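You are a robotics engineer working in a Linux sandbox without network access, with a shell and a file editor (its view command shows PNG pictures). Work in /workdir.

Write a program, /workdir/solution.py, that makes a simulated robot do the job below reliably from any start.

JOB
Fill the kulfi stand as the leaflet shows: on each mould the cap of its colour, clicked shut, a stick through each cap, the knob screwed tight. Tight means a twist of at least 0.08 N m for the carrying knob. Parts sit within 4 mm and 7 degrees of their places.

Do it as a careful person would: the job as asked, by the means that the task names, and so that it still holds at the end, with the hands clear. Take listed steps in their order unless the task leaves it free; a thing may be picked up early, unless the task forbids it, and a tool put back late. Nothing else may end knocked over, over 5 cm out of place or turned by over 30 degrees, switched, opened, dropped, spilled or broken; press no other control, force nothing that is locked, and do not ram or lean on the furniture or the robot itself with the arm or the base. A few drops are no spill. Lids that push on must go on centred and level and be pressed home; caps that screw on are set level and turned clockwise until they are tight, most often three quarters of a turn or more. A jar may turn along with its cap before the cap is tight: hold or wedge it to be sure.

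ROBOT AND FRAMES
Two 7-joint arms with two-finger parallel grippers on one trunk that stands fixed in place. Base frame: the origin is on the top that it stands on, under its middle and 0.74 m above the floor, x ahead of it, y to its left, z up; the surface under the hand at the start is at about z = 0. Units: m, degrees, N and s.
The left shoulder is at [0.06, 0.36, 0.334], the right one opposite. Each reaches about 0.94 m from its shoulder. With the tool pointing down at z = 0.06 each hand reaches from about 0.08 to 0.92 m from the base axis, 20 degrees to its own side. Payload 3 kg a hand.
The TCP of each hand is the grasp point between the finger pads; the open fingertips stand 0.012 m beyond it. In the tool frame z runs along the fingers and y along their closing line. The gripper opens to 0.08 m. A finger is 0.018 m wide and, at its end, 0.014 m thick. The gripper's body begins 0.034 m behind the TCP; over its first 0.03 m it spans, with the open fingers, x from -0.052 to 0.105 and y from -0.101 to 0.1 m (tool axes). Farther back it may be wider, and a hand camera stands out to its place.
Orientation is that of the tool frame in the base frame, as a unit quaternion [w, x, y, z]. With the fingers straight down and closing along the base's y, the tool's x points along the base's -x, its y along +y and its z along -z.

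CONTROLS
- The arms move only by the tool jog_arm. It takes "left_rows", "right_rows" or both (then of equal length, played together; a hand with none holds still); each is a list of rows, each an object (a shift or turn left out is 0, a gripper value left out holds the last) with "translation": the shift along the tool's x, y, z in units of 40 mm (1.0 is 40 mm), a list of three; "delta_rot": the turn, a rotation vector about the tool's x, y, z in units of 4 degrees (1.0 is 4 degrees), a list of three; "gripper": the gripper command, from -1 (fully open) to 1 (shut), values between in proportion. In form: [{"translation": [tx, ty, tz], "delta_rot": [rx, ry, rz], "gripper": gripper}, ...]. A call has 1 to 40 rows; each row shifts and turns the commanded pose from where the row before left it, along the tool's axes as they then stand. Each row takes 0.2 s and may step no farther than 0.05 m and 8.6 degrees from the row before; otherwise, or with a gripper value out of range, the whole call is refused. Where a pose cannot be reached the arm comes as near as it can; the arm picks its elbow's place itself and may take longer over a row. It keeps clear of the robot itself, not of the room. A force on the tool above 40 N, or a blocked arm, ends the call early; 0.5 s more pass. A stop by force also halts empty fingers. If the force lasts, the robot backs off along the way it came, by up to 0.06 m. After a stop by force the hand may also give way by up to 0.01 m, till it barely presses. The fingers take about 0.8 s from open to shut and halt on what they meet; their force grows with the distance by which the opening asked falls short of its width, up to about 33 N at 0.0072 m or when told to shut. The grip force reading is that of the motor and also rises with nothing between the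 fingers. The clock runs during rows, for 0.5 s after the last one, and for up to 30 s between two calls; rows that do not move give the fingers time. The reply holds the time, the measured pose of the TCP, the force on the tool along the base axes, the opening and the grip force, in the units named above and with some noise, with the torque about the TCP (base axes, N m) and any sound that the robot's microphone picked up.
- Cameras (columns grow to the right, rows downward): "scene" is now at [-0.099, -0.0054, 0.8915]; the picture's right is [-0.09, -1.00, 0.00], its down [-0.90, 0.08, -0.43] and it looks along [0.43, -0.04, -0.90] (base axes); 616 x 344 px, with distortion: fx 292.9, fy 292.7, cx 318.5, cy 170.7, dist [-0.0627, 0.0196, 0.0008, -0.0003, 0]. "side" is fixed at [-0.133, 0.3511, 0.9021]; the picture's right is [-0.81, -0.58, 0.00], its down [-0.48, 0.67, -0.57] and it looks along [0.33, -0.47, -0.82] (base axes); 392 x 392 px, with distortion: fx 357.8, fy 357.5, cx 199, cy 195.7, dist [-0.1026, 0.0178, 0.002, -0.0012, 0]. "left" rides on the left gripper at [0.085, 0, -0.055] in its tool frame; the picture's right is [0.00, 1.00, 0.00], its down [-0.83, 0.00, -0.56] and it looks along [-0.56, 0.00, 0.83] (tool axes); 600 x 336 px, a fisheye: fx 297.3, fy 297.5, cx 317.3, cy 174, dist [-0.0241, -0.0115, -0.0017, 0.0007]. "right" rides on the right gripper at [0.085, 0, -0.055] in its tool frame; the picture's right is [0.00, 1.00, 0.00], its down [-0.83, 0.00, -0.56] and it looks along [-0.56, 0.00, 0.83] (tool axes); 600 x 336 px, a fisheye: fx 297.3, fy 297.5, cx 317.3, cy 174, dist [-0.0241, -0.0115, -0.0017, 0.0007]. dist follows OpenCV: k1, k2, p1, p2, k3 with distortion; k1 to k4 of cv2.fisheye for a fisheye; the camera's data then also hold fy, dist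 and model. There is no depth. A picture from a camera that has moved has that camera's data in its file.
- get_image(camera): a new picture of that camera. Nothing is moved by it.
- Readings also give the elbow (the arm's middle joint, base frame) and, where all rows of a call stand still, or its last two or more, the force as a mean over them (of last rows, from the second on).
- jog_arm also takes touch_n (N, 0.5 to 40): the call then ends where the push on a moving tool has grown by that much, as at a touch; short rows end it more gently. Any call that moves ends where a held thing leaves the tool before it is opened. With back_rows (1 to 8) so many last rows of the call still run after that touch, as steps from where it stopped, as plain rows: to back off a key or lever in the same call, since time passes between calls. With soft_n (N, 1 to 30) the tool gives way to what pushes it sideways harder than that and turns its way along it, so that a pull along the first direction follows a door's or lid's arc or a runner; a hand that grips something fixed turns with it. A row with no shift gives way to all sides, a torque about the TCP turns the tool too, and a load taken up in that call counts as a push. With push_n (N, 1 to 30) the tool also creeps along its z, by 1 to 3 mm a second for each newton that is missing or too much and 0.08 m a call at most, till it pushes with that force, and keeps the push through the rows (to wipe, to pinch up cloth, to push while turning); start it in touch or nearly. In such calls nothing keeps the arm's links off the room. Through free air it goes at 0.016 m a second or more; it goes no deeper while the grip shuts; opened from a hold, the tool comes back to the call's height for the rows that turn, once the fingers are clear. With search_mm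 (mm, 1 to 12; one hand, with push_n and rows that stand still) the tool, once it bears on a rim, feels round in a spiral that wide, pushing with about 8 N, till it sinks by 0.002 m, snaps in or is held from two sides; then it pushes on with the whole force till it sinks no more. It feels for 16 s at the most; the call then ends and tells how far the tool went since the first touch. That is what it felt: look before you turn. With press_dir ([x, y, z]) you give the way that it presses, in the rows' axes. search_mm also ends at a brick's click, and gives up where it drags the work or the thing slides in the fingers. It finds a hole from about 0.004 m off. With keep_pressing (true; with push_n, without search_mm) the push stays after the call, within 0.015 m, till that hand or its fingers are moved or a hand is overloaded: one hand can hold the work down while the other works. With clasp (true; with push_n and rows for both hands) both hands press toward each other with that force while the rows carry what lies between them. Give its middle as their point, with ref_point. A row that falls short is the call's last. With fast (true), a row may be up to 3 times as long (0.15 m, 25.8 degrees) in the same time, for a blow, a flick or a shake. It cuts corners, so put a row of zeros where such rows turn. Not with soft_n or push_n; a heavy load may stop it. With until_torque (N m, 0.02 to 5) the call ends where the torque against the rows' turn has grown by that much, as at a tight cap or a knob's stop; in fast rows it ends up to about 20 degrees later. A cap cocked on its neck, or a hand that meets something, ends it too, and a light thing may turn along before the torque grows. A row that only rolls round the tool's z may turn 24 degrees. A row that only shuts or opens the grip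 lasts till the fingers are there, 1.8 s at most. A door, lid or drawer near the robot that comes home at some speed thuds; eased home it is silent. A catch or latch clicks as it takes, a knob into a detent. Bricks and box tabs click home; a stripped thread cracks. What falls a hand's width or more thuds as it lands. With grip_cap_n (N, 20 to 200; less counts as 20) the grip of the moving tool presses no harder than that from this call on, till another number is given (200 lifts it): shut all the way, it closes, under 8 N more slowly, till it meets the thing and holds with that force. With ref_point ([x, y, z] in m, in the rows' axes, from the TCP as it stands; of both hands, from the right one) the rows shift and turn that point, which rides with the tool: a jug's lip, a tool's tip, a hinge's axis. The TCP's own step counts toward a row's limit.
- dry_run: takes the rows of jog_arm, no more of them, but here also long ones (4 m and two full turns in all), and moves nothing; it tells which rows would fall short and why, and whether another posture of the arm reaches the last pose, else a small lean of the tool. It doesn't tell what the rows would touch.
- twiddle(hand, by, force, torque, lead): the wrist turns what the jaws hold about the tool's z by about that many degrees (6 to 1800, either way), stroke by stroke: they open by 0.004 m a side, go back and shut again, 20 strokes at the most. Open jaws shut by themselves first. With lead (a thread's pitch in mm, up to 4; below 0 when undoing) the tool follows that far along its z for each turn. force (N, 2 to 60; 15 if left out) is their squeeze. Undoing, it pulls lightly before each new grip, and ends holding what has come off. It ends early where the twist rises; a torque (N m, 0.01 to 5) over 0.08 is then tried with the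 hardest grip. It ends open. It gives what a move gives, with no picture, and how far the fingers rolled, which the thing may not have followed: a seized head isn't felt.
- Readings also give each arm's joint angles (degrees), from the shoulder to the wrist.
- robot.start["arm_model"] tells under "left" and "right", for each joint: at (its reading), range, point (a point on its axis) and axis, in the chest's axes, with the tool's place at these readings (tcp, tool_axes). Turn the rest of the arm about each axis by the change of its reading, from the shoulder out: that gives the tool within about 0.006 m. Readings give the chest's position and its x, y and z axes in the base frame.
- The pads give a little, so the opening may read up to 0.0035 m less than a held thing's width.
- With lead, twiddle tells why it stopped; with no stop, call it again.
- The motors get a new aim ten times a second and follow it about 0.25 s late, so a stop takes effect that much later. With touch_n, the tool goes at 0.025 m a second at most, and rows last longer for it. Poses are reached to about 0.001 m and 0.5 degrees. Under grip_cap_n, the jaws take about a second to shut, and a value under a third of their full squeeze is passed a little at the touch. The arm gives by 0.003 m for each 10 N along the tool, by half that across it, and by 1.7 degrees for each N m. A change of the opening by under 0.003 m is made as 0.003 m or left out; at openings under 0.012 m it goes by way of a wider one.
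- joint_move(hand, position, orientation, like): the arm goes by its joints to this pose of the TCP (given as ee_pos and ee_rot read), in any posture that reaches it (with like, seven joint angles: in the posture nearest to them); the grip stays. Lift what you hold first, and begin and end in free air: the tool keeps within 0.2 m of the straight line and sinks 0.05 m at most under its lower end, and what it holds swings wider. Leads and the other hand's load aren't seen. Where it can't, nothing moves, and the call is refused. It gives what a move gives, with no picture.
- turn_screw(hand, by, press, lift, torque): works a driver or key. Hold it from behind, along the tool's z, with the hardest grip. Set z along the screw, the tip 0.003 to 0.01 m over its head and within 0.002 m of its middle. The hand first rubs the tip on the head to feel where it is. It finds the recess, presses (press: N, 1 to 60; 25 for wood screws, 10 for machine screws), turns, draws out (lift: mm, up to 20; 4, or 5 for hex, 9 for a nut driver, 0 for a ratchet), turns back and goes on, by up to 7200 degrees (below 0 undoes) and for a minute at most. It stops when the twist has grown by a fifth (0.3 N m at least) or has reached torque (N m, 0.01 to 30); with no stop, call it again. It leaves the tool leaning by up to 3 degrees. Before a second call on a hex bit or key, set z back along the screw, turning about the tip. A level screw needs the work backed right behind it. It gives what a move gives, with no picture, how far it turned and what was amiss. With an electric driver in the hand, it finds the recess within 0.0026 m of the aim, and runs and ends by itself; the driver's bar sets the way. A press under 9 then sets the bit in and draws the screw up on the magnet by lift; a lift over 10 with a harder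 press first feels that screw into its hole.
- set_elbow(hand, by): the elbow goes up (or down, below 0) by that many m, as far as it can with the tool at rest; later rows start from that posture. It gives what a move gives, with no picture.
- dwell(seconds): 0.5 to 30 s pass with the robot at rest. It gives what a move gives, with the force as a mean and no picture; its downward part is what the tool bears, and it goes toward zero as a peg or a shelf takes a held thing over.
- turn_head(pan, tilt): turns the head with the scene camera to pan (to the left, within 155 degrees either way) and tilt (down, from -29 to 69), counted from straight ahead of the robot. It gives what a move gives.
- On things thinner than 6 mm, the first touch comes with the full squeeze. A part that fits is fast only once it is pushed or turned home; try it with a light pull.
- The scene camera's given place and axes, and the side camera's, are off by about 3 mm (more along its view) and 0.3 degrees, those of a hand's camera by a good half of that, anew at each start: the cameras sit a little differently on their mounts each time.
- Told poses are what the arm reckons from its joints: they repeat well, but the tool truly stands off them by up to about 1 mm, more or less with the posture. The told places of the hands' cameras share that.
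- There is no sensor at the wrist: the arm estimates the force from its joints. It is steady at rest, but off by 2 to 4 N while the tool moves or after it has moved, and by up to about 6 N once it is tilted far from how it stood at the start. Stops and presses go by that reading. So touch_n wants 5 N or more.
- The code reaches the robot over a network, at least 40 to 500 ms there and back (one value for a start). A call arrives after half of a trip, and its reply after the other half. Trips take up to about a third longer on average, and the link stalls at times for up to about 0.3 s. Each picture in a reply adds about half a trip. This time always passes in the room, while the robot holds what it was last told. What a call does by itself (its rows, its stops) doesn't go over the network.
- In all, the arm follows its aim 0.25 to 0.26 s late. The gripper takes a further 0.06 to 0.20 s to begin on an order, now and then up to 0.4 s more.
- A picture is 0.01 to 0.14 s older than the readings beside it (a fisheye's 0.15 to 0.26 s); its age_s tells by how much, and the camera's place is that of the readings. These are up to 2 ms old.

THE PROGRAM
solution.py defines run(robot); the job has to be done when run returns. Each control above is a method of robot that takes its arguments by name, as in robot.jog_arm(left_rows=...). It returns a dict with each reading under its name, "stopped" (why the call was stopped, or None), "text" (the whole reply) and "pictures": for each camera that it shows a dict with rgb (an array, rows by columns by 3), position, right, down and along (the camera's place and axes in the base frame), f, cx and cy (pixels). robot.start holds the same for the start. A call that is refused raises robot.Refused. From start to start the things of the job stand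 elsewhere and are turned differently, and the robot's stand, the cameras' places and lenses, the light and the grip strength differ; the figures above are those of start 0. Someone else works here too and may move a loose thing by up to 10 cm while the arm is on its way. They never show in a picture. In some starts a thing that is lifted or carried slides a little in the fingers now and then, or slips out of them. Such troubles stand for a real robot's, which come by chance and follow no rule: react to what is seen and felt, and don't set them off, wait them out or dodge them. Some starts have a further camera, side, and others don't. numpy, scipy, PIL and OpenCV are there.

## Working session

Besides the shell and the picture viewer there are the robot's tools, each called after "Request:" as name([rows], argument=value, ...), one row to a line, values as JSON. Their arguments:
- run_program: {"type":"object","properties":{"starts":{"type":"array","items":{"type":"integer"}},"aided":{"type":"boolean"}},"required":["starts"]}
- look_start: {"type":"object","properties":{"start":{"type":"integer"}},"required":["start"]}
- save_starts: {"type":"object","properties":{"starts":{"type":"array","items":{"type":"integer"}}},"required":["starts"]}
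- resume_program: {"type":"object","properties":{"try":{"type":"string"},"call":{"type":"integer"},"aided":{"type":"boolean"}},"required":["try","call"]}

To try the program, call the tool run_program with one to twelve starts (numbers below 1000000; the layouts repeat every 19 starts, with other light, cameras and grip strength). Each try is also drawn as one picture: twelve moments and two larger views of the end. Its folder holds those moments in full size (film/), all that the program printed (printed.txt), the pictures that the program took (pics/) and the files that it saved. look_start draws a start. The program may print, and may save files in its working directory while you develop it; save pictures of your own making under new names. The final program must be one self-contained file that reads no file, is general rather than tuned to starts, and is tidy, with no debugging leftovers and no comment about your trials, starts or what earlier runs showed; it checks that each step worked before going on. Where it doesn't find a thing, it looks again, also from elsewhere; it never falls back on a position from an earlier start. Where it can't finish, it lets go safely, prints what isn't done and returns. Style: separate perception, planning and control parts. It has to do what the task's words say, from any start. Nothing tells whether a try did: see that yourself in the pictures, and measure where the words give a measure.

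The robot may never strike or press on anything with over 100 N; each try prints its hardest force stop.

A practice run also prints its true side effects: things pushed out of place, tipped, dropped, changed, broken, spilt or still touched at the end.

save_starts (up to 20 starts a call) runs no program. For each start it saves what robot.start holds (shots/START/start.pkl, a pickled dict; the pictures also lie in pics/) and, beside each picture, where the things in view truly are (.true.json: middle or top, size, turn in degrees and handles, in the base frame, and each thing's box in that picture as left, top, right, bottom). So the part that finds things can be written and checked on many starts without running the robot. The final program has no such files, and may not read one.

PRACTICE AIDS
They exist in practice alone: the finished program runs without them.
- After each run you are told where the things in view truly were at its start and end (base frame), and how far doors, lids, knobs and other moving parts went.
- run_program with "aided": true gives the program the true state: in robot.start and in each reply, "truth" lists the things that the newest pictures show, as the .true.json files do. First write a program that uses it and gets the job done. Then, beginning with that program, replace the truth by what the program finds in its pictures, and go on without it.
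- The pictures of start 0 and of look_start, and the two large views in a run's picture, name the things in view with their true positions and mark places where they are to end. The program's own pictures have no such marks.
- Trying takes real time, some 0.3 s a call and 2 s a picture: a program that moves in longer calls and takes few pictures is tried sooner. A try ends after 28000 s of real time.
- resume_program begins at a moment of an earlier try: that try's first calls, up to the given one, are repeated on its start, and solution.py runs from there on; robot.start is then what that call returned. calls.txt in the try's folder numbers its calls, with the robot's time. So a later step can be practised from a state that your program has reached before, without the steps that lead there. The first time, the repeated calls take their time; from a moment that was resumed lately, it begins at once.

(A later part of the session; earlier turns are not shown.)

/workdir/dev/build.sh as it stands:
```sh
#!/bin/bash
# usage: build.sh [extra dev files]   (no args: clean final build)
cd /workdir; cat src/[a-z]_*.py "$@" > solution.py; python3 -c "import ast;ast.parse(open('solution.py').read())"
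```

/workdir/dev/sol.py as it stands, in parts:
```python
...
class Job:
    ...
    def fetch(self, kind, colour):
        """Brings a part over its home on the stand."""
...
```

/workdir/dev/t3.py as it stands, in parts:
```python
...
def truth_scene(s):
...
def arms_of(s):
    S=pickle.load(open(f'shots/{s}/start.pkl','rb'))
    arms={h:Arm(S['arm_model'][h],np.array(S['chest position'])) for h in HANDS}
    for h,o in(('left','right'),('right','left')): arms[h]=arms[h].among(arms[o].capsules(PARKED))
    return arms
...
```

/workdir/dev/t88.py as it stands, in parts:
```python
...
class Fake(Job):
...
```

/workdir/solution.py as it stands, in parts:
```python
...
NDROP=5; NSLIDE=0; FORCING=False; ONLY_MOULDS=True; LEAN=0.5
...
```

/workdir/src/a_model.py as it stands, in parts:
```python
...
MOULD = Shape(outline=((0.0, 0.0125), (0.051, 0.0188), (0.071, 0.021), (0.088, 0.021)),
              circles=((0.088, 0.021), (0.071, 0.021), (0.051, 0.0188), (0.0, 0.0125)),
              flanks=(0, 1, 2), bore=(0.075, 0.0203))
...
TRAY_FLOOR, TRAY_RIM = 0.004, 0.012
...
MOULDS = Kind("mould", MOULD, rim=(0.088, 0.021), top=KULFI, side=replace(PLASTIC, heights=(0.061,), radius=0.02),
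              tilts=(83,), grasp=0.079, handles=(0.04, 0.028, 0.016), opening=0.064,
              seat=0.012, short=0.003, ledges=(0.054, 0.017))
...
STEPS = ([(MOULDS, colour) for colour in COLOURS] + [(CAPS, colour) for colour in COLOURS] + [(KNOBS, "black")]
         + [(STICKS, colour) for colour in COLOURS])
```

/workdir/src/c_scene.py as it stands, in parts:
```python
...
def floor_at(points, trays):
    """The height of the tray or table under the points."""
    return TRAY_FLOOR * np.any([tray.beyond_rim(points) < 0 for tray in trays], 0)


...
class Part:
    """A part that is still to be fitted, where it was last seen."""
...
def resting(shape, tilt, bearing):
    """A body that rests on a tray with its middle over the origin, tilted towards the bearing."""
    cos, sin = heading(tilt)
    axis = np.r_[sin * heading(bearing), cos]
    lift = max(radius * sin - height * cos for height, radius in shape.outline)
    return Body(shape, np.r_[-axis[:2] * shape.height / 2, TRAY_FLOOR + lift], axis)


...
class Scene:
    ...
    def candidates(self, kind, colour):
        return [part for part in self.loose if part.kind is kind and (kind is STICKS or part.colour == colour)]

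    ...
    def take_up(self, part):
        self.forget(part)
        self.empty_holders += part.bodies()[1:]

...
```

```bash
cd /workdir; cat src/d_planning.py
```

```text
# ======================================================================================
# Planning: tool poses, the arms' kinematics, clearances, and the choice of a way
# ======================================================================================
# A pose is [x, y, z, yaw, pitch]: at yaw 0 and pitch 0 the fingers point down and the hand's camera is on
# the robot's side; pitch tips the fingers towards the camera's side.

TRAVEL_HEIGHT = 0.31  # of the TCP, where a hand begins and ends a move by the joints
HOVER_HEIGHT = 0.22   # of the TCP, where an empty hand is clear of all things
CARRY_HEIGHT = 0.185  # of a carried part's foot
WELL_OVER = 0.085     # how far over its grasp a hand hovers at the least
CLOSE_OVER = 0.04     # how far over its grasp a hand halts for a close look
PITCHES = (0.0, -14.0, 14.0, -20.0, -26.0, 26.0, -38.0, 38.0)  # at which a hand may take a part
OFFER_PITCHES = (0.0, -14.0, 14.0, -24.0, -32.0)               # the same, for a part that it is to offer
SHALLOW = 0.006       # how much higher the fingers may take a lying mould where they are short of room
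STEEPEST = 51.0       # of the pitch at which a hand is planned to set a part down
MEETING = np.array([0.36, 0.0, 0.33])  # where one hand offers a part to the other
LIMIT_MARGIN = 4.0    # what a plan keeps from the joints' limits, as the true way differs a little
STRETCHED_ELBOW = 33.0
WIDEST_SWING = 120.0
FARTHEST_BACK = -64.0  # of the shoulder, on a way from one posture to another
BERTH = 0.018
PARKED = np.array([0.0, -25.0, -70.0, 118.0, 0.0, 85.0, -45.0])
NEAREST_LEAFLET = np.array([0.49, 0.0])  # the room is taken to be this tight until the leaflet has been seen
BASE_PLATE = np.array([0.123, 0.14, 0.08])  # how far the hand's corners keep from either arm's foot
HEAD_POLE = (np.array([0.04, 0.0, 0.0]), np.array([-0.1, 0.0, 0.9]), 0.07)


def turns_about(axis, angles):
    cross = np.cross(np.eye(3), axis)
    angles = np.radians(angles)[..., None, None]
    return np.eye(3) + np.sin(angles) * cross + (1 - np.cos(angles)) * (cross @ cross)


def tool_axes(poses):
    return turns_about(UP, poses[..., 3]) @ np.diag([-1.0, 1.0, -1.0]) @ turns_about([0, 1.0, 0], poses[..., 4])


def pose_of(position, axes):
    return np.r_[position, np.degrees([np.arctan2(-axes[0, 1], axes[1, 1]), np.arctan2(axes[2, 0], -axes[2, 2])])]


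def wrap(angle):
    return (angle + 180.0) % 360.0 - 180.0


def at_height(poses, height):
    raised = np.array(poses, float)
    raised[..., 2] = height
    return raised


def lifted(poses, by):
    return at_height(poses, np.asarray(poses)[..., 2] + by)


def backed_off(poses):
    return poses - np.concatenate([0.07 * tool_axes(poses)[..., 2], 0 * poses[..., 3:]], -1)


def way_up(poses, sidestep, height):
    """The corners of the way from a grasp up to the height: straight, or with a step aside close over the grasp."""
    height = np.maximum(height, poses[..., 2] + WELL_OVER)
    if not sidestep.any():
        return [at_height(poses, height)]
    aside = lifted(poses, CLOSE_OVER) + np.r_[sidestep, 0, 0, 0]
    return [lifted(poses, CLOSE_OVER), aside, at_height(aside, height)]


def distance_to_segment(points, start, end):
    span = end - start
    share = np.clip(((points - start) * span).sum(-1) / (span ** 2).sum(-1), 0, 1)
    return np.linalg.norm(points - start - share[..., None] * span, axis=-1)


def hand_underside(opening):
    """Points on the faces of fingers, gripper body, camera and wrist that can be its lowest, in the tool's axes."""
    def patch(x0, x1, y0, y1, z0, z1):
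        x, y = np.meshgrid(np.linspace(x0, x1, 2 + int((x1 - x0) / 0.009)),
                           np.linspace(y0, y1, 2 + int((y1 - y0) / 0.009)))
        return np.stack([x, y, z0 + (z1 - z0) * (y - y0) / (y1 - y0)], -1).reshape(-1, 3)

    pad = opening / 2
    finger = np.vstack([patch(-0.009, 0.009, pad, pad + 0.014, 0.012, 0.012),
                        patch(-0.01, 0.01, pad + 0.014, pad + 0.034, -0.002, -0.022)])
    wrist = [np.r_[0.046 * heading(angle), z] for angle in range(135, 226, 15) for z in (-0.09, -0.11, -0.13, -0.15)]
    return np.vstack([finger, finger * [1, -1, 1], wrist, patch(-0.031, 0.031, -0.101, 0.101, -0.034, -0.034),
                      patch(-0.052, -0.036, -0.03, 0.03, -0.034, -0.034),
                      patch(0.04, 0.105, -0.035, 0.035, -0.034, -0.034)])


class Space:
    """What stands in the arms' way: the room, and the things of the job as upright columns (x, y, radius, top)."""

    def __init__(self, bodies=(), trays=(), leaflet=None):
        self.trays = trays
        self.columns = [column for body in bodies for column in body.columns()]
        self.origin, self.doubt = (NEAREST_LEAFLET, 0.14) if leaflet is None else (leaflet, 0.04)

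    def room_gap(self, points):
        """How far points are from the table, the leaning leaflet, and the wall with its rack and its door frame."""
        x, y, z = np.moveaxis(points - [*self.origin, 0.0], -1, 0)
        leaflet = np.maximum((0.55 * z - x) * 0.87, z - 0.27)
        rack = np.maximum.reduce([-0.15 - x, 0.615 - self.doubt - y, 0.28 - z])
        door_frame = np.maximum(0.05 - x, 0.69 - self.doubt + y)
        return np.minimum.reduce([z, leaflet, 0.17 - x, rack, door_frame])

    def column_gap(self, points):
        gap = np.full(points.shape[:-1], 1.0)
        lowest = points[..., 2].min(initial=1.0)
        for x, y, radius, top in self.columns:
            if top > lowest - 0.12:
                beside = np.hypot(points[..., 0] - x, points[..., 1] - y) - radius
                gap = np.minimum(gap, np.maximum(beside, points[..., 2] - top))
        return gap

    def hand_gap(self, poses, opening):
        """How much room the hand has at each pose, and on its way straight down to it."""
        underside = hand_underside(opening)
        points = poses[:, None, :3] + underside @ tool_axes(poses).transpose(0, 2, 1)
        floor = points[..., 2] - floor_at(points, self.trays) + np.where(underside[:, 2] > -0.03, 0.014, 0.004)
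        rims = [np.maximum(np.abs(tray.beyond_rim(points)) - 0.004, points[..., 2] - TRAY_RIM) for tray in self.trays]
        return np.minimum.reduce([self.column_gap(points), self.room_gap(points + 0.01 * UP), floor, *rims]).min(1)


class Arm:
    """One arm's kinematics, for many postures (joint angles) at once."""

    HAND_CORNERS = np.array([[x, y, z] for z in (-0.04, -0.09) for x, y in
                             ((0.0, -0.085), (0.0, 0.085), (-0.035, 0.0), (0.088, 0.0))] + [[0.0, 0.0, 0.0]])
    NATURAL = np.array([[-100, 100], [-45, 50], [-100, 100], [70, 165], [-150, 150], [-10, 110], [-45, -45]])

    def __init__(self, model, chest):
        self.reference = np.array(model["at"], float)
        self.limits = np.array(model["range"], float)
        self.limits[[0, 2]] = self.limits[[0, 2]].clip(-WIDEST_SWING, WIDEST_SWING)
        self.limits[3, 0] = STRETCHED_ELBOW
        self.pivots = np.array(model["point"]) + chest
        self.axes = unit(np.array(model["axis"], float))
        self.tcp = np.array(model["tcp"]) + chest
        self.tool = np.array(model["tool_axes"], float).T
        self.base = self.pivots[0]
        self.margin = LIMIT_MARGIN
        self.corners = self.HAND_CORNERS
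        self.neighbours = [HEAD_POLE]

    def among(self, capsules, load=None):
        """The same arm beside these capsules of the other one, and with a load (a body in the tool's axes)."""
        arm = copy(self)
        arm.neighbours = [HEAD_POLE, *capsules]
        if load:
            arm.corners = np.insert(self.corners, -1, [load.foot, load.at(load.shape.height)], 0)
        return arm

    def without_margin(self):
        arm = copy(self)
        arm.margin = 0.0
        return arm

    def frames(self, postures):
        """The joints' pivots and axes, the TCP and the tool's axes."""
        rot, shift = np.tile(np.eye(3), (len(postures), 1, 1)), np.zeros((len(postures), 3))
        pivots, axes = [], []
        for pivot, axis, angle in zip(self.pivots, self.axes, (postures - self.reference).T):
            pivots.append(rot @ pivot + shift)
            axes.append(rot @ axis)
            rot = rot @ turns_about(axis, angle)
            shift = pivots[-1] - rot @ pivot
        return np.stack(pivots, 1), np.stack(axes, 1), rot @ self.tcp + shift, rot @ self.tool

    def reach(self, postures, poses, steps, any_yaw=False):
        """Moves to the poses by least joint motion, as the robot does; gives the postures and what they miss by."""
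        wanted = tool_axes(poses)
        for step in range(steps + 1):
            pivots, axes, tcp, tool = self.frames(postures)
            turn = np.cross(tool, wanted, axis=1)
            error = np.hstack([poses[:, :3] - tcp, turn[..., 2] if any_yaw else turn.sum(2) / 2])
            if step == steps:
                upside_down = (tool[..., 2] * wanted[..., 2]).sum(1) < 0
                return postures, np.abs(error).max(1) + upside_down
            jacobian = np.concatenate([np.cross(axes, tcp[:, None] - pivots), axes], 2)
            gram = jacobian.transpose(0, 2, 1) @ jacobian + 2e-5 * np.eye(6)
            change = np.degrees(jacobian @ np.linalg.solve(gram, error[..., None]))[..., 0]
            postures = postures + change / np.maximum(np.abs(change).max(1, keepdims=True) / 20, 1)

    def way(self, start, end, count):
        """Poses from start to end (left out: the start), bent round the arm's base."""
        def polar(poses):
            flat = poses[..., :2] - self.base[:2]
            return np.concatenate([np.linalg.norm(flat, axis=-1)[..., None],
                                   np.arctan2(flat[..., 1:], flat[..., :1]), poses[..., 2:]], -1)

        share = np.linspace(0, 1, count + 1)[1:].reshape(-1, *[1] * np.ndim(start))
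        way = polar(start) + share * (polar(end) - polar(start))
        way[..., :2] = self.base[:2] + way[..., :1] * np.stack([np.cos(way[..., 1]), np.sin(way[..., 1])], -1)
        return way

    def at_ease(self, poses):
        """The poses, pushed a little away from either arm's base where near it, and drawn in where far out."""
        eased = np.array(poses, float)
        for base, far in ((self.base[:2], 0.66), (self.base[:2] * [1, -1], np.inf)):
            radius = np.linalg.norm(poses[..., :2] - base, axis=-1, keepdims=True)
            eased[..., :2] += unit(poses[..., :2] - base) * np.clip(np.clip(radius, 0.34, far) - radius, -0.1, 0.07)
        return eased

    def spheres(self, postures):
        """Spheres that fill the hand, and those that fill the forearm; and the upper arm's capsules."""
        pivots, axes, tcp, tool = self.frames(postures)
        shoulder, elbow, wrist = (pivots[:, [i]] for i in (0, 3, 5))
        hand = tcp[:, None] + self.corners @ tool.transpose(0, 2, 1)
        links = np.concatenate([elbow, (elbow + wrist) / 2, (elbow + 3 * wrist) / 4, wrist, wrist + 0.06 * axes[:, [5]],
                                wrist - 0.06 * axes[:, [5]], (tcp - 0.18 * tool[..., 2])[:, None]], 1)
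        across = 0.065 * axes[:, [1]]
        capsules = [(shoulder * [1, 1, 0], shoulder, 0.075), (shoulder - across, shoulder + across, 0.065),
                    (shoulder, elbow, 0.07)]
        return hand, links, capsules

    def capsules(self, posture):
        """The whole arm in one posture as capsules (start, end, radius) with a berth round them; the last is the hand."""
        hand, links, capsules = self.spheres(posture[None])
        capsules += [(links[0, 0], links[0, 3], 0.08), (links[0, 3], hand[0, -1], 0.11)]
        return [(start, end, radius + BERTH) for start, end, radius in capsules]

    def clearance(self, postures, space):
        """How far hand and forearm stay from the rest of the robot and the room, and the forearm from the things."""
        hand, links, own = self.spheres(postures)
        gaps = [np.minimum(space.room_gap(links), space.column_gap(links)) - 0.062, space.room_gap(hand[:, 4:8]) - 0.02,
                (np.abs(np.abs(hand) - np.abs(self.base) * [1, 1, 0]) - BASE_PLATE).max(2)]
        for start, end, radius in own + self.neighbours:
            gaps.append(distance_to_segment(hand, start, end) - radius - 0.022)
        for start, end, radius in own[:2] + self.neighbours:
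            gaps.append(distance_to_segment(links, start, end) - radius - 0.058)
        return np.concatenate(gaps, 1).min(1)

    def strain(self, postures, space):
        """A cost that grows near the joints' limits and where clearance is short; infinite beyond."""
        gap = self.clearance(postures, space)
        slack = np.minimum(postures - self.limits[:, 0], self.limits[:, 1] - postures).min(1) - self.margin
        return np.where((gap > 0) & (slack > 0), np.exp(-gap.clip(0) / 0.015) + np.exp(-slack.clip(0) / 5), np.inf)

    def follow(self, postures, corners, space):
        """Plays ways from corner to corner (each an array of poses); gives the last postures and the worst strains."""
        postures, worst = postures.copy(), np.zeros(len(postures))
        for start, end in zip(corners, corners[1:]):
            span = np.abs(end - start).max(0, initial=0) / [0.04, 0.04, 0.04, 15.0, 15.0]
            for poses in self.way(start, end, int(span.max()) + 2):
                live = np.isfinite(worst)
                postures[live], miss = self.reach(postures[live], poses[live], 3)
                strain = np.maximum(worst[live], self.strain(postures[live], space))
                worst[live] = np.where(miss < 0.002, strain, np.inf)
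        return postures, worst

    def postures_at(self, poses):
        """A spread of postures for each of the poses, which share their position; and which pose each is for."""
        seeds = np.random.default_rng(1).uniform(*self.NATURAL.T, (240, 7))
        seeds[:120, [2, 4]] *= 0.3
        tipped = np.repeat(poses[:1], len(seeds), 0)
        tipped[:, 3:] = poses[np.arange(len(seeds)) % len(poses), 3:]
        seeds, miss = self.reach(seeds, tipped, 25, any_yaw=True)
        seeds = seeds[(miss < 0.05) & (seeds[:, 3] > 25)]
        seeds = seeds[np.argsort(np.abs(seeds[:, [2, 4]]).sum(1))]
        seeds = seeds[np.sort(np.unique(np.round(seeds[:, [0, 2, 4]] / 22), axis=0, return_index=True)[1])][:60]
        index = np.tile(np.arange(len(poses)), len(seeds))
        postures = np.repeat(seeds, len(poses), 0)
        _, axes, _, tool = self.frames(postures)
        wanted = tool_axes(poses[index])[..., 1]
        roll = np.arctan2((np.cross(tool[..., 1], wanted) * axes[:, 6]).sum(1), (tool[..., 1] * wanted).sum(1))
        middle = self.limits[6].mean()
        postures[:, 6] = middle + wrap(postures[:, 6] + np.degrees(roll) - middle)
        postures, miss = self.reach(postures, poses[index], 8)
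        return postures[miss < 0.001], index[miss < 0.001]


def awkwardness(postures):
    """A small cost for an elbow or a wrist that is swung aside."""
    return (postures[:, 2] / 100) ** 2 + (postures[:, 4] / 200) ** 2

< truncated lines 279-308 >
...ve]], space)
    total[live] += across + down + awkwardness(postures)
    best = total.reshape(-1, each).argmin(1) + np.arange(0, len(total), each)
    return goals[best], total[best]


def plan_approach(hand, arm, poses, costs, sidestep, space, onward):
    """The best plan for coming down to one of the poses; None if there is none.

    onward(postures, poses), if given, tells the cost of what is to follow from there.
    """
    postures, index = arm.postures_at(poses)
    cost = costs[index] + awkwardness(postures) + arm.strain(postures, space)
    keep = np.argsort(cost)[:min(700, np.isfinite(cost).sum())]
    postures, poses, cost = postures[keep], poses[index[keep]], cost[keep]
    corners = [poses, *way_up(poses, sidestep, HOVER_HEIGHT)]
    corners.append(arm.at_ease(at_height(corners[-1], corners[-1][:, 2].clip(TRAVEL_HEIGHT))))
    entries, strain = arm.follow(postures, corners, space)
    cost = cost + strain
    keep = np.argsort(cost)[:min(300, np.isfinite(cost).sum())]
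    if onward and len(keep):
        cost[keep] += onward(postures[keep], poses[keep])
    for i in sorted(keep, key=cost.__getitem__)[:5]:
        if cost[i] < np.inf and plan_travel(arm, PARKED, entries[i], space):
            return Plan(hand, poses[i], sidestep, entries[i], cost[i])
    return None


def plan_travel(arm, start, goal, space, variant=0):
    """Postures, a short hop apart, that take an arm from start to goal high above the work; None if there are none.

    Each variant gives another way.
    """
    def plain(posture):
        """Two untwisted postures that face the same way: one upright, one drawn in."""
        swing = np.clip(posture[0] + 0.8 * posture[2], -80, 60)
        return [np.r_[max(swing, 0), shoulder, min(swing, 0), elbow, 0, 85, posture[6]]
                for shoulder, elbow in ((-15, 120), (FARTHEST_BACK, 150))]

    def room(postures):
        hand, links, _ = arm.spheres(postures)
        wrist_out = np.linalg.norm((links[:, 3] - arm.base)[:, :2], axis=1)
        return np.minimum.reduce([hand[..., 2].min(1) - 0.215, space.room_gap(hand).min(1) - 0.03,
                                  wrist_out - 0.075, arm.clearance(postures, space)])

    def free(firsts, lasts):
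        """Which straight ways have room; next to an end that is short of room they may be so too."""
        way = np.linspace(firsts, lasts, 25)
        away = np.abs(way[..., None, :6] - ends[:, :6]).max(-1)
        least = (room(ends) - 0.002 + 0.001 * (away - 10).clip(0)).min(-1).clip(None, 0)
        return (room(way.reshape(-1, 7)).reshape(least.shape) > least).all(0)

    def length(firsts, lasts):
        return np.linalg.norm((lasts - firsts) * [1, 1, 1, 1, 0.5, 0.5, 0.2], axis=-1)

    ends, random = np.array([start, goal]), np.random.default_rng(variant)
    if not variant and free(ends[:1], ends[1:])[0]:
        return short_hops(arm, ends)
    stops = random.dirichlet([0.3, 0.3, 0.15, 0.4, 0.15, 0.4], 900) @ np.array([*ends, *plain(start), *plain(goal)])
    stops = np.clip(stops + random.normal(0, 1, (900, 7)) * random.uniform(5, 22, (900, 1)),
                    arm.limits[:, 0] + 8, arm.limits[:, 1] - 8)
    stops[:, 1] = stops[:, 1].clip(FARTHEST_BACK)
    stops = stops[room(stops) > 0]
    firsts, lasts = (np.flatnonzero(free(end, stops)) for end in ends)
    if not len(firsts) or not len(lasts):
        return None
    pairs = np.vstack([np.tile(np.intersect1d(firsts, lasts), (2, 1)).T,
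                       np.c_[random.choice(firsts, 4000), random.choice(lasts, 4000)]])
    first, last = stops[pairs.T]
    cost = length(start, first) + length(first, last) + length(last, goal) + 40 * (pairs[:, 0] != pairs[:, 1])
    for batch in np.array_split(np.argsort(cost), 10):
        found = pairs[batch[free(first[batch], last[batch])]]
        if len(found):
            return short_hops(arm, [start, *stops[list(dict.fromkeys(found[0]))], goal])
    return None


def short_hops(arm, route):
    """Divides a route of postures so that on each hop the tool keeps near a straight line."""
    hops = []
    for first, last in zip(route, route[1:]):
        tcp = arm.frames(np.linspace(first, last, 25))[2]
        bow = distance_to_segment(tcp, tcp[0], tcp[-1] + 1e-6).max()
        sag = min(tcp[0, 2], tcp[-1, 2]) - tcp[:, 2].min()
        hops += list(np.linspace(first, last, int(np.sqrt(max(bow / 0.12, sag / 0.03))) + 2)[1:])
    return hops


def pose_for(grip, foot, yaw, tilt=0.0):
    """The pose at which a part (grip: where it is in the tool's axes) has its foot at that point.

    With a tilt, it has its foot at that height and its middle over the point.
    """
    upright_at = np.degrees(np.arctan2(grip.axis[0], -grip.axis[2]))
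    pose = np.array([0.0, 0.0, 0.0, yaw, upright_at - np.copysign(tilt, upright_at)])
    axes = tool_axes(pose)
    pose[:3] = foot - np.r_[axes[:2] @ (grip.middle if tilt else grip.foot), axes[2] @ grip.foot]
    return pose


def grasp_poses(body, height, yaws, pitch, trays):
    """Poses that take a part at that height along it, if the fingertips can go so low; a tipped hand stays higher."""
    cos, sin = heading(abs(pitch))
    x, y, z = point = body.at(height)
    tips = max(z - FINGERTIP, floor_at(point, trays) + 0.1 * body.shape.radius)
    return np.array([[x, y, tips + FINGERTIP * cos + FINGER_WIDTH / 2 * sin, yaw, pitch] for yaw in yaws])


def in_tool(body, pose):
    """A body in the axes of the tool at the pose, once the jaws have shut on it and drawn it to their middle."""
    axes, plane = tool_axes(pose), np.array([1.0, 0.0, 1.0])
    axis, height = unit(body.axis @ axes * plane), (pose[:3] - body.foot) @ body.axis
    return Body(body.shape, (body.at(height) - pose[:3]) @ axes * plane - height * axis, axis)


def righting(part, poses):
    """From grasps of a mould that leans in its ring: where the jaws are to shut, and where they then have it upright.

    Both moves swing it about the ring, which so stays where it is. For any other part there are no such poses.
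    """
    if part.ring is None:
        return []
    across, squared = tool_axes(poses)[..., 1], poses.copy()
    squared[:, :3] += ((part.ring - poses[:, :3]) * across).sum(1, keepdims=True) * across
    foot = at_height(part.ring, CUP.height + 0.005)
    return [squared, np.array([pose_for(in_tool(part.body, pose), foot, pose[3]) for pose in poses])]


@dataclass
class Aim:
    """Where a part's foot is to go, the hand's yaws that may put it there, a cost for each, and the part's tilt."""
    foot: np.ndarray
    yaws: np.ndarray
    costs: np.ndarray
    tilt: float = 0.0

    def poses(self, kind, grip, space):
        """The poses that have the held part there with room for the hand to let go, and their costs."""
        poses = np.array([pose_for(grip, self.foot, wrap(yaw), self.tilt) for yaw in self.yaws])
        roomy = space.hand_gap(poses, kind.opening) > 0.002
        return poses[roomy], self.costs[roomy]


def aim_at_rest(place, fallen=None):
    """For a part that is to stand at the place, or to lie there as that fallen body does."""
    aim = Aim(place, np.arange(0.0, 360.0, 36.0), np.zeros(10))
    if fallen:
        aim.foot, aim.tilt = at_height(place, resting(fallen.shape, fallen.tilt, 0.0).foot[2]), fallen.tilt
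    return aim


def aim_at_home(kind, colour, scene):
    """At a ring the hand keeps its camera outside, where the post is not in its way."""
    foot = scene.home(kind, colour).foot
    if kind is KNOBS:
        return aim_at_rest(foot)
    aside = np.array([0.0, -12.0, 12.0] + [-45.0, 45.0] * (kind is STICKS))
    return Aim(foot, scene.stand.bearing(colour) + 180 + aside, np.sqrt(np.abs(aside) / 130))


def carry_height(kind):
    """Where the TCP is when a held part clears all that stands on the table."""
    return CARRY_HEIGHT + kind.grasp


def waiting_height(kind):
    """Where a held part's foot waits over its place; a stick's end waits where it shows against the plain cap."""
    return kind.ledges[0] + (0.028 if kind is STICKS else 0.014)


def sidesteps_for(arm, part, space):
    """No step aside; and for a part near an arm's base, where it is cramped, also a step away from that."""
    body = part.body
    base = min(arm.base[:2], arm.base[:2] * [1, -1], key=lambda base: np.linalg.norm(body.foot[:2] - base))
    step = 0.07 * unit(body.foot[:2] - base)
    swept = np.vstack([body.ring(0.0, body.shape.radius) + np.r_[share * step, CLOSE_OVER] for share in (0.5, 1)])
    if part.ring is None and np.linalg.norm(body.foot[:2] - base) < 0.32 and space.column_gap(swept).min() > 0.005:
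        return [np.zeros(2), step]
    return [np.zeros(2)]


def grasps_for(part, to_offer):
    """The ways to take a part, as (height, shallow, yaws, pitch); one that is to be offered keeps its top free."""
    kind, body = part.kind, part.body
    if part.ring is not None:
        fans = np.arange(-190.0, 170.0, 10.0).reshape(-1, 3)
    elif FALLEN < body.tilt < UPSIDE_DOWN:
        fans = [body.bearing + turn + np.array([-5.0, 0.0, 5.0]) for turn in ([0] if to_offer else [0, 180])]
    else:
        fans = [np.arange(-185.0, 175.0, 5.0)]
    handles = kind.handles if abs(body.tilt - max(kind.tilts)) < 25 else ()
    if to_offer:
        return [(height, 0.0, fans[0], pitch) for height in handles for pitch in OFFER_PITCHES]
    holds = [(kind.grasp, 0.0)]
    if kind is MOULDS and handles:
        holds += [(height, SHALLOW) for height in (kind.grasp, *handles[::2])]
    return [(*hold, yaws, pitch) for hold in holds for yaws in fans for pitch in PITCHES]


def roomiest(part, poses, sidestep, space):
    """Of every three grasp poses the roomiest, if the hand can come down to it; and how much room it has there."""
    passed = [poses] + [lifted(poses, CLOSE_OVER) + np.r_[share * sidestep, 0, 0, 0]
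                        for share in (0.3, 0.6, 1) if sidestep.any()]
    gaps = np.min([space.hand_gap(each, part.kind.opening) for each in passed + righting(part, poses)], 0)
    best = (gaps.reshape(-1, 3) + [0, 0.001, 0]).argmax(1) + np.arange(0, len(poses), 3)
    best = best[gaps[best] >= 0.004]
    return poses[best], gaps[best]


def carrying_costs(arm, part, sidestep, ends, costs, space):
    """A function that tells for grasps (postures and poses) what it costs to take the part on to one of the ends."""
    def onward(postures, starts):
        corners = [starts, *righting(part, starts)]
        corners += way_up(corners[-1], sidestep, carry_height(part.kind))
        postures, lift = arm.follow(postures, corners, space)
        return lift + plan_carries(arm, postures, corners[-1], ends, costs, space)[1]

    return onward


def plan_pick(arms, space, part, aim, bias, to_offer=False):
    """The best plan for taking a part so that this hand, or with to_offer the other one, can bring it to the aim.

    bias(hand, pitch) gives a cost to begin with. Gives None if there is no such plan.
    """
    kind, body = part.kind, part.body
    options = [(bias(hand, pitch) + abs(pitch) / 10 + 0.7 * sidestep.any() + 2 * shallow / SHALLOW,
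                hand, sidestep, height, shallow, yaws, pitch)
               for hand in arms for sidestep in sidesteps_for(arms[hand], part, space)
               for height, shallow, yaws, pitch in grasps_for(part, to_offer)]
    best = None
    for extra, hand, sidestep, height, shallow, yaws, pitch in sorted(options, key=lambda option: option[0]):
        if best and best.cost < extra + 1.2:
            break
        poses = lifted(grasp_poses(body, height, yaws, pitch, space.trays), shallow)
        poses, gaps = roomiest(part, poses, sidestep, space)
        if not len(poses) or in_tool(body, poses[0]).contains(hand_underside(kind.opening), -0.002).any():
            continue
        onward = None
        if not to_offer:
            ends, costs = aim.poses(kind, in_tool(body, poses[0]), space)
            if not len(ends) or abs(ends[0, 4]) > STEEPEST:
                continue
            onward = carrying_costs(arms[hand], part, sidestep, ends, costs, space)
        plan = plan_approach(hand, arms[hand], poses, extra + 2 * np.exp(-gaps / 0.008), sidestep, space, onward)
        if plan is None or best and best.cost <= plan.cost:
            continue
        if not to_offer or plan_handover(arms, hand, replace(part, body=in_tool(body, plan.pose)), aim, space):
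            best = replace(plan, height=height, shallow=shallow)
    return best


def plan_handover(arms, hand, held, aim, space):
    """A posture in which a hand offers its part upright, and a plan for the other to take it; None if there is none.

    The taker's fingers lie across the giver's, but on a mould, where they would meet its palm, alongside them.
    """
    giver, taker, kind, grip, still = arms[hand], arms[OTHER[hand]], held.kind, held.body, np.zeros(2)
    pitch = pose_for(grip, MEETING, 0.0)[4]
    place = MEETING + 0.12 * UP * (abs(pitch) > 135)
    offers = np.array([[*place, -np.sign(giver.base[1]) * turn, pitch] for turn in np.arange(30.0, 151.0, 20.0)])
    postures, index = giver.postures_at(offers)
    costs = giver.follow(postures, [offers[index], backed_off(offers[index])], space)[1] + awkwardness(postures)
    options = []
    for i in np.argsort(costs)[:min(12, np.isfinite(costs).sum())]:
        offer = offers[index[i]]
        body = grip.moved((tool_axes(offer), offer[:3]))
        poses = grasp_poses(body, kind.grasp, offer[3] + np.array([180] if kind is MOULDS else [90, 270]), 0.0, [])
        onward = carrying_costs(taker, held, still, *aim.poses(kind, in_tool(body, poses[0]), space), space)
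        plan = plan_approach(OTHER[hand], taker.among(giver.capsules(postures[i])[:-1]), poses, np.zeros(2), still,
                             space, lambda *grasps: onward(*grasps).clip(None, 5.0))
        if plan and plan_travel(giver, PARKED, postures[i], space):
            options.append((costs[i] + plan.cost, postures[i], replace(plan, height=kind.grasp)))
    return min(options, key=lambda option: option[0])[1:] if options else None


def lookout(plan, point):
    """The highest pose on a plan's way down from which the hand's camera has the point well inside its picture."""
    top = way_up(plan.pose, plan.sidestep, HOVER_HEIGHT)[-1]
    for height in np.linspace(top[2], plan.pose[2] + CLOSE_OVER, 8):
        pose = at_height(top, height)
        right, down, along = CAMERA_AXES @ ((point - pose[:3]) @ tool_axes(pose) - CAMERA_MOUNT)
        if abs(down) < 0.42 * along and abs(right) < 0.9 * along:
            break
    return pose


def plan_view(arm, place, space):
    """A posture with the hand at the place and its camera looking about straight down; None if there is none."""
    poses = np.array([[*place, yaw, 29.0] for yaw in (0.0, -20.0, 20.0)])
    postures, index = arm.postures_at(poses)
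    cost = arm.strain(postures, space) + awkwardness(postures) + (index > 0) if len(index) else [np.inf]
    return postures[np.argmin(cost)] if np.isfinite(cost).any() else None
```

```bash
cd /workdir; cat dev/t93.py; cat dev/t92.py; ls dev/t88*; cat dev/t88.py
```

```text
# usage: t93.py run survey colour : scores of the search, and pictures round the true place
from vt import *
import sol
run,k,colour=sys.argv[1],int(sys.argv[2]),sys.argv[3]; L=pickle.load(open(f'runs/{run}/log.pkl','rb')); N=dict(mango='yellow',pista='green',rose='pink',malai='white',jamun='purple')
groups=[];cur=[]
for i,p in enumerate(L):
    if 'survey' in p['tag'].split()[-1].split('<')[0]: cur.append(i)
    elif cur: groups.append(cur); cur=[]
if cur: groups.append(cur)
groups=[g[j:j+6] for g in groups for j in range(0,len(g),6)]
g=groups[k]; views=[logview(L[i],L[i]['mount']) for i in g]; T={}
for p in L[:g[-1]+1]:
    for x in p['read'].get('truth',[]):
        if x['name'].split()[0] in N: T[N[x['name'].split()[0]]]=x
c=np.array(T[colour]['centre']); print(T[colour])
sc=logscene(L[g[0]]); known=sc.assembly()+[b for q in sc.loose if np.linalg.norm(q.body.middle-c)>0.02 for b in q.bodies()]
_s=sol.settle
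def st(views,part,others):
    r=_s(views,part,others)
    if np.linalg.norm(part.body.middle-c)<0.03: print('  guess',part.body.middle.round(3),round(part.body.tilt),round(part.body.bearing),'->',r[0].body.middle.round(3),round(r[0].body.tilt),round(r[0].body.bearing),'sup %.2f'%r[1],'like %.2f'%r[0].likeness(views,others))
    return r
sol.settle=st
print('standing',[(q.body.foot.round(3),st(views,q,known)[1]) for q in find_parts(views,MOULDS,3*[colour],known)])
r=find_fallen(views,edges_by_level(views),MOULDS,colour,known,0.55,0.0); print('fallen',r[0] and r[0].body.middle.round(3),r[1])
box=c+0.06*np.array([[1,1,0],[1,-1,0],[-1,1,0],[-1,-1,0]])
ims=[draw(v,box,300,str(i)) for i,v in zip(g,views) if v.shows(c[None])[0]]
tile(ims,out=sys.argv[4] if len(sys.argv)>4 else '/workdir/dev/a.png',cols=len(ims))
# replays the surveys of a logged run; prints the moulds found and the truth
from vt import *
run=sys.argv[1]; L=pickle.load(open(f'runs/{run}/log.pkl','rb')); N=dict(mango='yellow',pista='green',rose='pink',malai='white',jamun='purple')
groups=[];cur=[]
for i,p in enumerate(L):
    if 'survey' in p['tag'].split()[-1].split('<')[0]: cur.append(i)
    elif cur: groups.append(cur); cur=[]
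if cur: groups.append(cur)
groups=[g[j:j+6] for g in groups for j in range(0,len(g),6)]
first=Scene(); first.take_survey([logview(L[i],L[i]['mount']) for i in groups[0]])
for k in map(int,sys.argv[2:]):
    g=groups[k]; sc=logscene(L[g[0]]); sc.trays,sc.leaflet=first.trays,first.leaflet; t=time.time()
    sc.take_survey([logview(L[i],L[i]['mount']) for i in g]); T={}
    for p in L[:g[-1]+1]:
        for x in p['read'].get('truth',[]):
            if x['name'].split()[0] in N: T[N[x['name'].split()[0]]]=x
    print(run,k,f'{time.time()-t:.0f}s')
    for c in COLOURS:
        if (MOULDS,c) in sc.fitted: continue
        q=sc.candidates(MOULDS,c); print('  ',c,'true',T[c]['centre'],T[c]['tilt'],'found',q and (q[0].body.middle.round(3),round(q[0].body.tilt)))
dev/t88.py
# full planning for fallen moulds: usage t88.py seed count
from t86 import *
class Fake(Job):
    def __init__(self,sc,arms,step):
        self.scene,self.arms,self.step,self.tried=sc,arms,step,[]; self.hand=type('H',(),dict(side='right'))(); self.log=[]
    def take(self,part,aim):
        pl=self.plan_for(part,aim,to_offer=part.fallen)
        if pl: self.log.append(f'take{"" if part.fallen else "-upright"}'); self.done=True
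        return bool(pl)
    def carry(self,aims): pass
    def pick(self,part,plan): self.part,self.plan=part,plan; self.scene.take_up(part)
    def set_down(self,aims):
        aim,part,pl=aims[0],self.part,self.plan; grip=in_tool(part.body,pl.pose); sp=self.space()
        ends,costs=aim.poses(part.kind,grip,sp); arm=self.arms[pl.hand]
        goals,c=plan_carries(arm.without_margin(),pl.posture[None],arm.at_ease(at_height(pl.pose,TRAVEL_HEIGHT))[None],ends,costs,sp); g=goals[0]
        self.scene.loose.append(replace(part,body=grip.moved((tool_axes(g),g[:3])) if aim.tilt else upright(part.kind.shape,aim.foot,aim.foot[2])))
        self.log.append(f"{'lay' if aim.tilt else 'stand'}:{part.colour[0]}{part.kind.name[0]}/h{pl.height*1000:.0f}s{pl.shallow*1000:.0f}p{pl.pose[4]:.0f}")
if __name__=='__main__':
    seed,n=map(int,sys.argv[1:3]); rng=np.random.default_rng(seed); kind=KIND[sys.argv[3]] if len(sys.argv)>3 else MOULDS
    for i in range(n):
        s=rng.integers(19); sc,part,step=sample(s,rng,kind); j=Fake(sc,arms_of(s),step); t=time.time()
        info=f'{i} L{s} {step[1]} {part.body.middle[:2].round(3)} st{(part.body.middle[:2]-sc.stand.centre).round(3)} lf{sc.leaflet[0]-part.body.middle[0]:.3f} b{part.body.bearing:.0f} t{part.body.tilt:.0f}'
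        try: j.fetch(*step); r='OK'
        except Trouble as e: r='FAIL '+str(e)
        print(info,r,*j.log,f'{time.time()-t:.0f}s',flush=True)
```

```bash
cd /workdir; cat dev/t86.py | head -40; export OMP_NUM_THREADS=1 OPENBLAS_NUM_THREADS=1; for r in 149 151 152; do grep -i -E "jamun|mango" runs/047_start$r/printed.txt | tail -2; done; ls runs/047_start149 | head; python3 - <<'E'
import pickle
for r,n in (('149','mango'),('151','jamun'),('152','jamun')):
    L=pickle.load(open(f'/workdir/runs/047_start{r}/log.pkl','rb'))
    last=None
    for p in L:
        for x in p['read'].get('truth',[]):
            if x['name'].startswith(n): last=x
    print(r,last)
E
```

```text
from vt import *
from t3 import arms_of, space_of, truth_scene
def sample(s,rng,kind=MOULDS):
    sc=truth_scene(s); steps=[i for i,st in enumerate(STEPS) if st[0] is kind]; k=rng.choice(steps)
    for kd,c in STEPS[:k]:
        p=sc.candidates(kd,c)[0]; sc.take_up(p); sc.fitted.append((kd,c))
    part=sc.candidates(*STEPS[k])[0]; sc.take_up(part); start=part.body.foot[:2]; home=sc.stand.place(STEPS[k][1])
    for _ in range(500):
        at=start+(home-start)*(rng.random() if rng.random()<0.25 else 0)+rng.normal(0,0.055,2)
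        b=resting(kind.shape,rng.choice(kind.tilts),rng.uniform(0,360)); b.foot=b.foot+np.r_[at,floor_at(at,sc.trays)-TRAY_FLOOR]
        pts=b.at(np.linspace(0,kind.shape.height,8)[:,None]); r=kind.shape.radius*0.85
        d=np.linalg.norm(pts[:,:2]-sc.stand.centre,axis=1).min()-DISC.radius-r
        if d<-0.03: continue
        if d<0: b.foot=b.foot+np.r_[-d*unit(b.middle[:2]-sc.stand.centre),0]
        over=b.at(np.linspace(0,kind.shape.height,8)[:,None])[:,0].max()+r-sc.leaflet[0]
        if over>0.03: continue
        if over>0: b.foot=b.foot-[over,0,0]
        pts=b.at(np.linspace(0,kind.shape.height,8)[:,None])
        if Space(sc.assembly()+sc.loose_bodies()+sc.empty_holders).column_gap(pts*[1,1,0]).min()<r-0.003: continue
        part=Part(kind,part.colour,b); sc.loose.append(part); return sc,part,STEPS[k]
def best(part,sp,heights,turns,pitches):
    return max(sp.hand_gap(grasp_poses(part.body,h,part.body.bearing+np.add.outer(turns,[-5,0,5]).ravel(),p,sp.trays),part.kind.opening).max() for h in heights for p in pitches)
if __name__=='__main__':
    rng=np.random.default_rng(0); R=[]
    for n in range(300):
        s=n%19; sc,part,_=sample(s,rng)
        sp=Space(sc.assembly()+[b for p in sc.loose if p.kind is STICKS for b in p.bodies()],sc.trays,sc.leaflet)
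        H=MOULDS.handles; row=[best(part,sp,H,[0],OFFER_PITCHES)]
        if row[0]<0.004:
            row+=[best(part,sp,H,[-15,15],OFFER_PITCHES),best(part,sp,H,[-30,30],OFFER_PITCHES),best(part,sp,H+(0.06,0.079),[0,180],PITCHES),best(part,sp,H+(0.06,0.079),[-15,15,165,195],PITCHES),best(part,sp,H+(0.06,0.079),[-30,30,150,210],PITCHES)]
            top=[sp.hand_gap(np.array([[*part.body.at(h)[:2],part.body.at(h)[2]+0.018+0.012,y,p] for y in range(0,360,15) for p in (0,-14,14,-26,26)]),0.0).max() for h in (0.02,0.045,0.07)]
            row.append(max(top))
            print(s,(part.body.middle[:2]-sc.stand.centre).round(3),round(sc.leaflet[0]-part.body.middle[0],3),round(part.body.bearing),(np.array(row)*1000).round(),flush=True)
        R.append(row+[1]*(7-len(row)))
    R=np.array(R)>=0.004
    print('now',R[:,0].mean(),'skew15',R[:,:2].any(1).mean(),'skew30',R[:,:3].any(1).mean(),'any',R[:,[0,3]].any(1).mean(),'any+15',R[:,[0,1,3,4]].any(1).mean(),'any+30',R[:,:6].any(1).mean(),'drag',R[:,[0,6]].any(1).mean())
calls.txt
end_truth.pkl
err.npy
film
film.png
log.pkl
pics
printed.txt
solution.py
trace.txt
149 {'name': 'mango mould', 'centre': [0.088, 0.214, 0.017], 'size': [0.042, 0.042, 0.088], 'yaw': 121.0, 'tilt': 83, 'foot_top_z': [-0.015, 0.05]}
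151 {'name': 'jamun mould', 'centre': [0.081, 0.208, 0.017], 'size': [0.042, 0.042, 0.088], 'yaw': 33.0, 'tilt': 83, 'foot_top_z': [-0.016, 0.051]}
152 {'name': 'jamun mould', 'centre': [0.054, 0.19, 0.017], 'size': [0.042, 0.042, 0.088], 'yaw': 97.0, 'tilt': 83, 'foot_top_z': [-0.013, 0.048]}
```

```bash
cd /workdir; export OMP_NUM_THREADS=1 OPENBLAS_NUM_THREADS=1; cat dev/vt.py | head -30; cat > dev/t94.py <<'E'
# planning for moulds that lie near the robot
from t88 import *
seed,n=map(int,sys.argv[1:3]); rng=np.random.default_rng(seed)
for i in range(n):
    s=rng.integers(19); sc=truth_scene(s)
    for kd,c in STEPS[:4]:
        p=sc.candidates(kd,c)[0]; sc.take_up(p); sc.fitted.append((kd,c))
    part=sc.candidates(*STEPS[4])[0]; sc.take_up(part); start=part.body.foot[:2]
    at=np.array([rng.uniform(0.05,0.13),start[1]+rng.normal(0,0.03)])
    b=resting(MOULD,83,rng.uniform(0,360)); b.foot=b.foot+np.r_[at,floor_at(at,sc.trays)-TRAY_FLOOR]
    sc.loose.append(Part(MOULDS,'purple',b)); j=Fake(sc,arms_of(s),STEPS[4]); t=time.time()
    try: j.fetch(*STEPS[4]); r='OK'
    except Trouble as e: r='FAIL'
    print(s,start.round(3),at.round(3),round(b.bearing),r,*j.log,f'{time.time()-t:.0f}s',flush=True)
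E
cd dev; (timeout 500 python3 t94.py 1 10 > /tmp/a1.txt 2>&1 &) ; timeout 500 python3 t94.py 2 10 > /tmp/a2.txt 2>&1; sleep 20; cat /tmp/a1.txt /tmp/a2.txt
```

```text
import sys,pickle,glob,json,time
import numpy as np
np.set_printoptions(precision=4,suppress=True,linewidth=200)
src=''.join(open(f).read() for f in sorted(glob.glob('/workdir/src/[a-z]_*.py')))
open('/workdir/dev/sol.py','w').write(src)
sys.path.insert(0,'/workdir/dev')
from sol import *
import sol
def tile(ims,out='/workdir/dev/a.png',cols=4):
    H=max(i.shape[0] for i in ims); W=max(i.shape[1] for i in ims)
    ims=[np.pad(i,((0,H-i.shape[0]),(0,W-i.shape[1]),(0,0))) for i in ims]
    while len(ims)%cols: ims.append(ims[0]*0)
    cv2.imwrite(out,np.vstack([np.hstack(ims[j:j+cols]) for j in range(0,len(ims),cols)])[...,::-1])
def draw(v,pts,size=450,label='',full=False,pad=8,gamma=0.75):
    if not isinstance(pts,list): pts=[pts]
    uv=[v.project(p) for p in pts if len(p)]; H,W=v.rgb.shape[:2]
    if full or not uv: lo,hi=np.array([0,0]),np.array([W,H])
    else:
        a=np.vstack(uv); lo=np.clip(a.min(0)-pad,0,[W-8,H-8]).astype(int); hi=np.clip(a.max(0)+pad,lo+8,[W,H]).astype(int)
    z=size/max(hi-lo); im=(255*(v.rgb[lo[1]:hi[1],lo[0]:hi[0]]/255)**gamma).astype(np.uint8); im=cv2.resize(im,None,fx=z,fy=z,interpolation=cv2.INTER_CUBIC)
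    for u,c in zip(uv,[(255,0,0),(0,255,255),(255,0,255),(0,255,0),(255,128,0)]*20):
        for q in (u-lo+0.5)*z-0.5: cv2.circle(im,(int(round(q[0])),int(round(q[1]))),1,c,-1)
    im=np.ascontiguousarray(im[::-1,::-1]); cv2.putText(im,label,(3,14),0,0.45,(255,255,0),1); return im
def logview(p,mount=CAMERA_MOUNT):
    h=p['cam']; return View(p,p['read'][h+'_ee_pos'],p['read'][h+'_gripper_width'],mount)
def startview(S,h,mount=CAMERA_MOUNT): return View(S['pictures'][h],S[h+'_ee_pos'],0.08,mount)
KIND={k.name:k for k in (MOULDS,CAPS,KNOBS,STICKS)}
def logscene(p):
    s=p['scene']; sc=Scene(); sc.stand=Stand(*s['stand']) if s['stand'] else None
    sc.loose=[Part(KIND[k],c,Body(KIND[k].shape,f,a)) for k,c,f,a in s['loose']]; sc.fitted=[(KIND[k],c) for k,c in s['fitted']]
Traceback (most recent call last):
  File "/workdir/dev/t94.py", line 5, in <module>
    s=rng.integers(19); sc=truth_scene(s)
                           ~~~~~~~~~~~^^^
  File "/workdir/dev/t3.py", line 6, in truth_scene
    T,st=things(s); sc=Scene(); sc.stand=Stand(np.array(T['kulfi']['centre'][:2]),(T['kulfi']['yaw']-90-144)%72+144.)
                                                        ~^^^^^^^^^
KeyError: 'kulfi'
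Traceback (most recent call last):
  File "/workdir/dev/t94.py", line 5, in <module>
    s=rng.integers(19); sc=truth_scene(s)
                           ~~~~~~~~~~~^^^
  File "/workdir/dev/t3.py", line 6, in truth_scene
    T,st=things(s); sc=Scene(); sc.stand=Stand(np.array(T['kulfi']['centre'][:2]),(T['kulfi']['yaw']-90-144)%72+144.)
                                                        ~^^^^^^^^^
KeyError: 'kulfi'
```

```bash
cd /workdir; export OMP_NUM_THREADS=1 OPENBLAS_NUM_THREADS=1; (timeout 500 python3 dev/t94.py 1 10 > /tmp/a1.txt 2>&1 &) ; timeout 500 python3 dev/t94.py 2 10 > /tmp/a2.txt 2>&1; sleep 20; cat /tmp/a1.txt /tmp/a2.txt
```

```text
8 [0.179 0.206] [0.126 0.216] -18 OK stand:pm/h79s0p38 take-upright 8s
9 [0.241 0.344] [0.075 0.357] -62 FAIL 69s
4 [0.241 0.395] [0.094 0.404] -89 FAIL 66s
7 [0.324 0.457] [0.093 0.435] -76 FAIL 68s
2 [0.219 0.29 ] [0.086 0.291] 145 FAIL 64s
5 [0.258 0.427] [0.066 0.419] -90 FAIL 70s
1 [0.162 0.248] [0.089 0.278] -14 FAIL 66s
5 [0.258 0.427] [0.108 0.422] 100 FAIL 72s
15 [0.235 0.315] [0.074 0.303] 33 FAIL 68s
4 [0.241 0.395] [0.098 0.429] 68 FAIL 66s
16 [0.265 0.429] [0.072 0.412] -158 FAIL 69s
1 [0.162 0.248] [0.062 0.238] -119 FAIL 67s
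17 [0.247 0.351] [0.101 0.367] -114 FAIL 69s
8 [0.179 0.206] [0.081 0.179] 125 FAIL 67s
11 [0.246 0.353] [0.121 0.365] 115 FAIL 71s
```

```bash
cd /workdir; dev/build.sh dev/harness.py; wc -l solution.py; grep -c "NDROP" solution.py; head -c 2500 dev/harness.py
```

```text
2245 solution.py
0


# ---- development harness ----
import pickle, sys, traceback
np.set_printoptions(precision=4, suppress=True, linewidth=220)
LOG=[]; TAG=['']; TRACE=open('trace.txt','w',buffering=1); NCALL=[0]; TRUTH={}; JOB=[None]
def T_(s): TRACE.write(s+'\n')
_look=Hand.look; _call=Hand.call
def look(self):
    v=_look(self); p=dict(self.readings['pictures'][self.side]); p['cam']=self.side; p['mount']=self.mount
    f=sys._getframe(1); p['tag']=TAG[0]+' '+f.f_code.co_name+'<'+f.f_back.f_code.co_name
    p['read']={k:x for k,x in self.readings.items() if k not in('pictures','arm_model','text')}; LOG.append(p); v.index=len(LOG)-1
    j=JOB[0]
    if j: 
        import copy
        sc=j.scene; B=lambda b:(b.foot.copy(),b.axis.copy())
        p['scene']=dict(stand=None if sc.stand is None else (sc.stand.centre.copy(),sc.stand.angle),loose=[(q.kind.name,q.colour,*B(q.body)) for q in sc.loose],fitted=[(k.name,c) for k,c in sc.fitted],held=None if not self.held else (self.held.kind.name,self.held.colour,*B(self.held.body)))
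    T_(f'   picture {len(LOG)-1} {p["tag"]}')
    for t in self.readings.get('truth',[]):
        if 'stick' in t['name']:
            if t['tilt']>4: T_(f"      truth: stick {t['centre']} tilt {t['tilt']}")
            continue
        o=TRUTH.get(t['name']); TRUTH[t['name']]=t
        if o and (np.abs(np.array(o['centre'])-t['centre']).max()>0.0015 or abs(o['tilt']-t['tilt'])>1): T_(f"      truth: {t['name']} {o['centre']} -> {t['centre']} tilt {t['tilt']} yaw {t['yaw']}")
    return v
def call(self,control,**a):
    try: r=_call(self,control,**a)
    except Trouble as t:
        T_(f'REFUSED {control} {t}'); raise
    NCALL[0]+=1
    if control not in('dwell','get_image') or r.get('heard'):
        extra=[l[:230] for l in r['text'].split('\n') if not l.startswith(('left_','right_','time_s','chest','head','left joints','right joints'))]
        opt={k:(len(x) if k.endswith('rows') else x) for k,x in a.items() if k not in('hand','position','orientation','like','press_dir')}
        dq=np.abs(self.posture-a['like']).max().round(1) if 'like' in a else ''
        T_(f"{NCALL[0]} t{r.get('time_s')} {self.side[0]} {control[:3]} {' '.join(f'{k[-6:]}={x}' for k,x in opt.items())} {self.pose[:3].round(4)} {self.pose[3:].round(1)} F{self.reading('ft_force')} w{self.opening} q{self.posture.round().astype(int).tolist()} {dq} {extra or ''}".replace(', ',','))
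    return r
Hand.look=look; Hand.call=call
_fit=fit_bodies
def fit_bodies(view,bodies,spread,reach,others=
```

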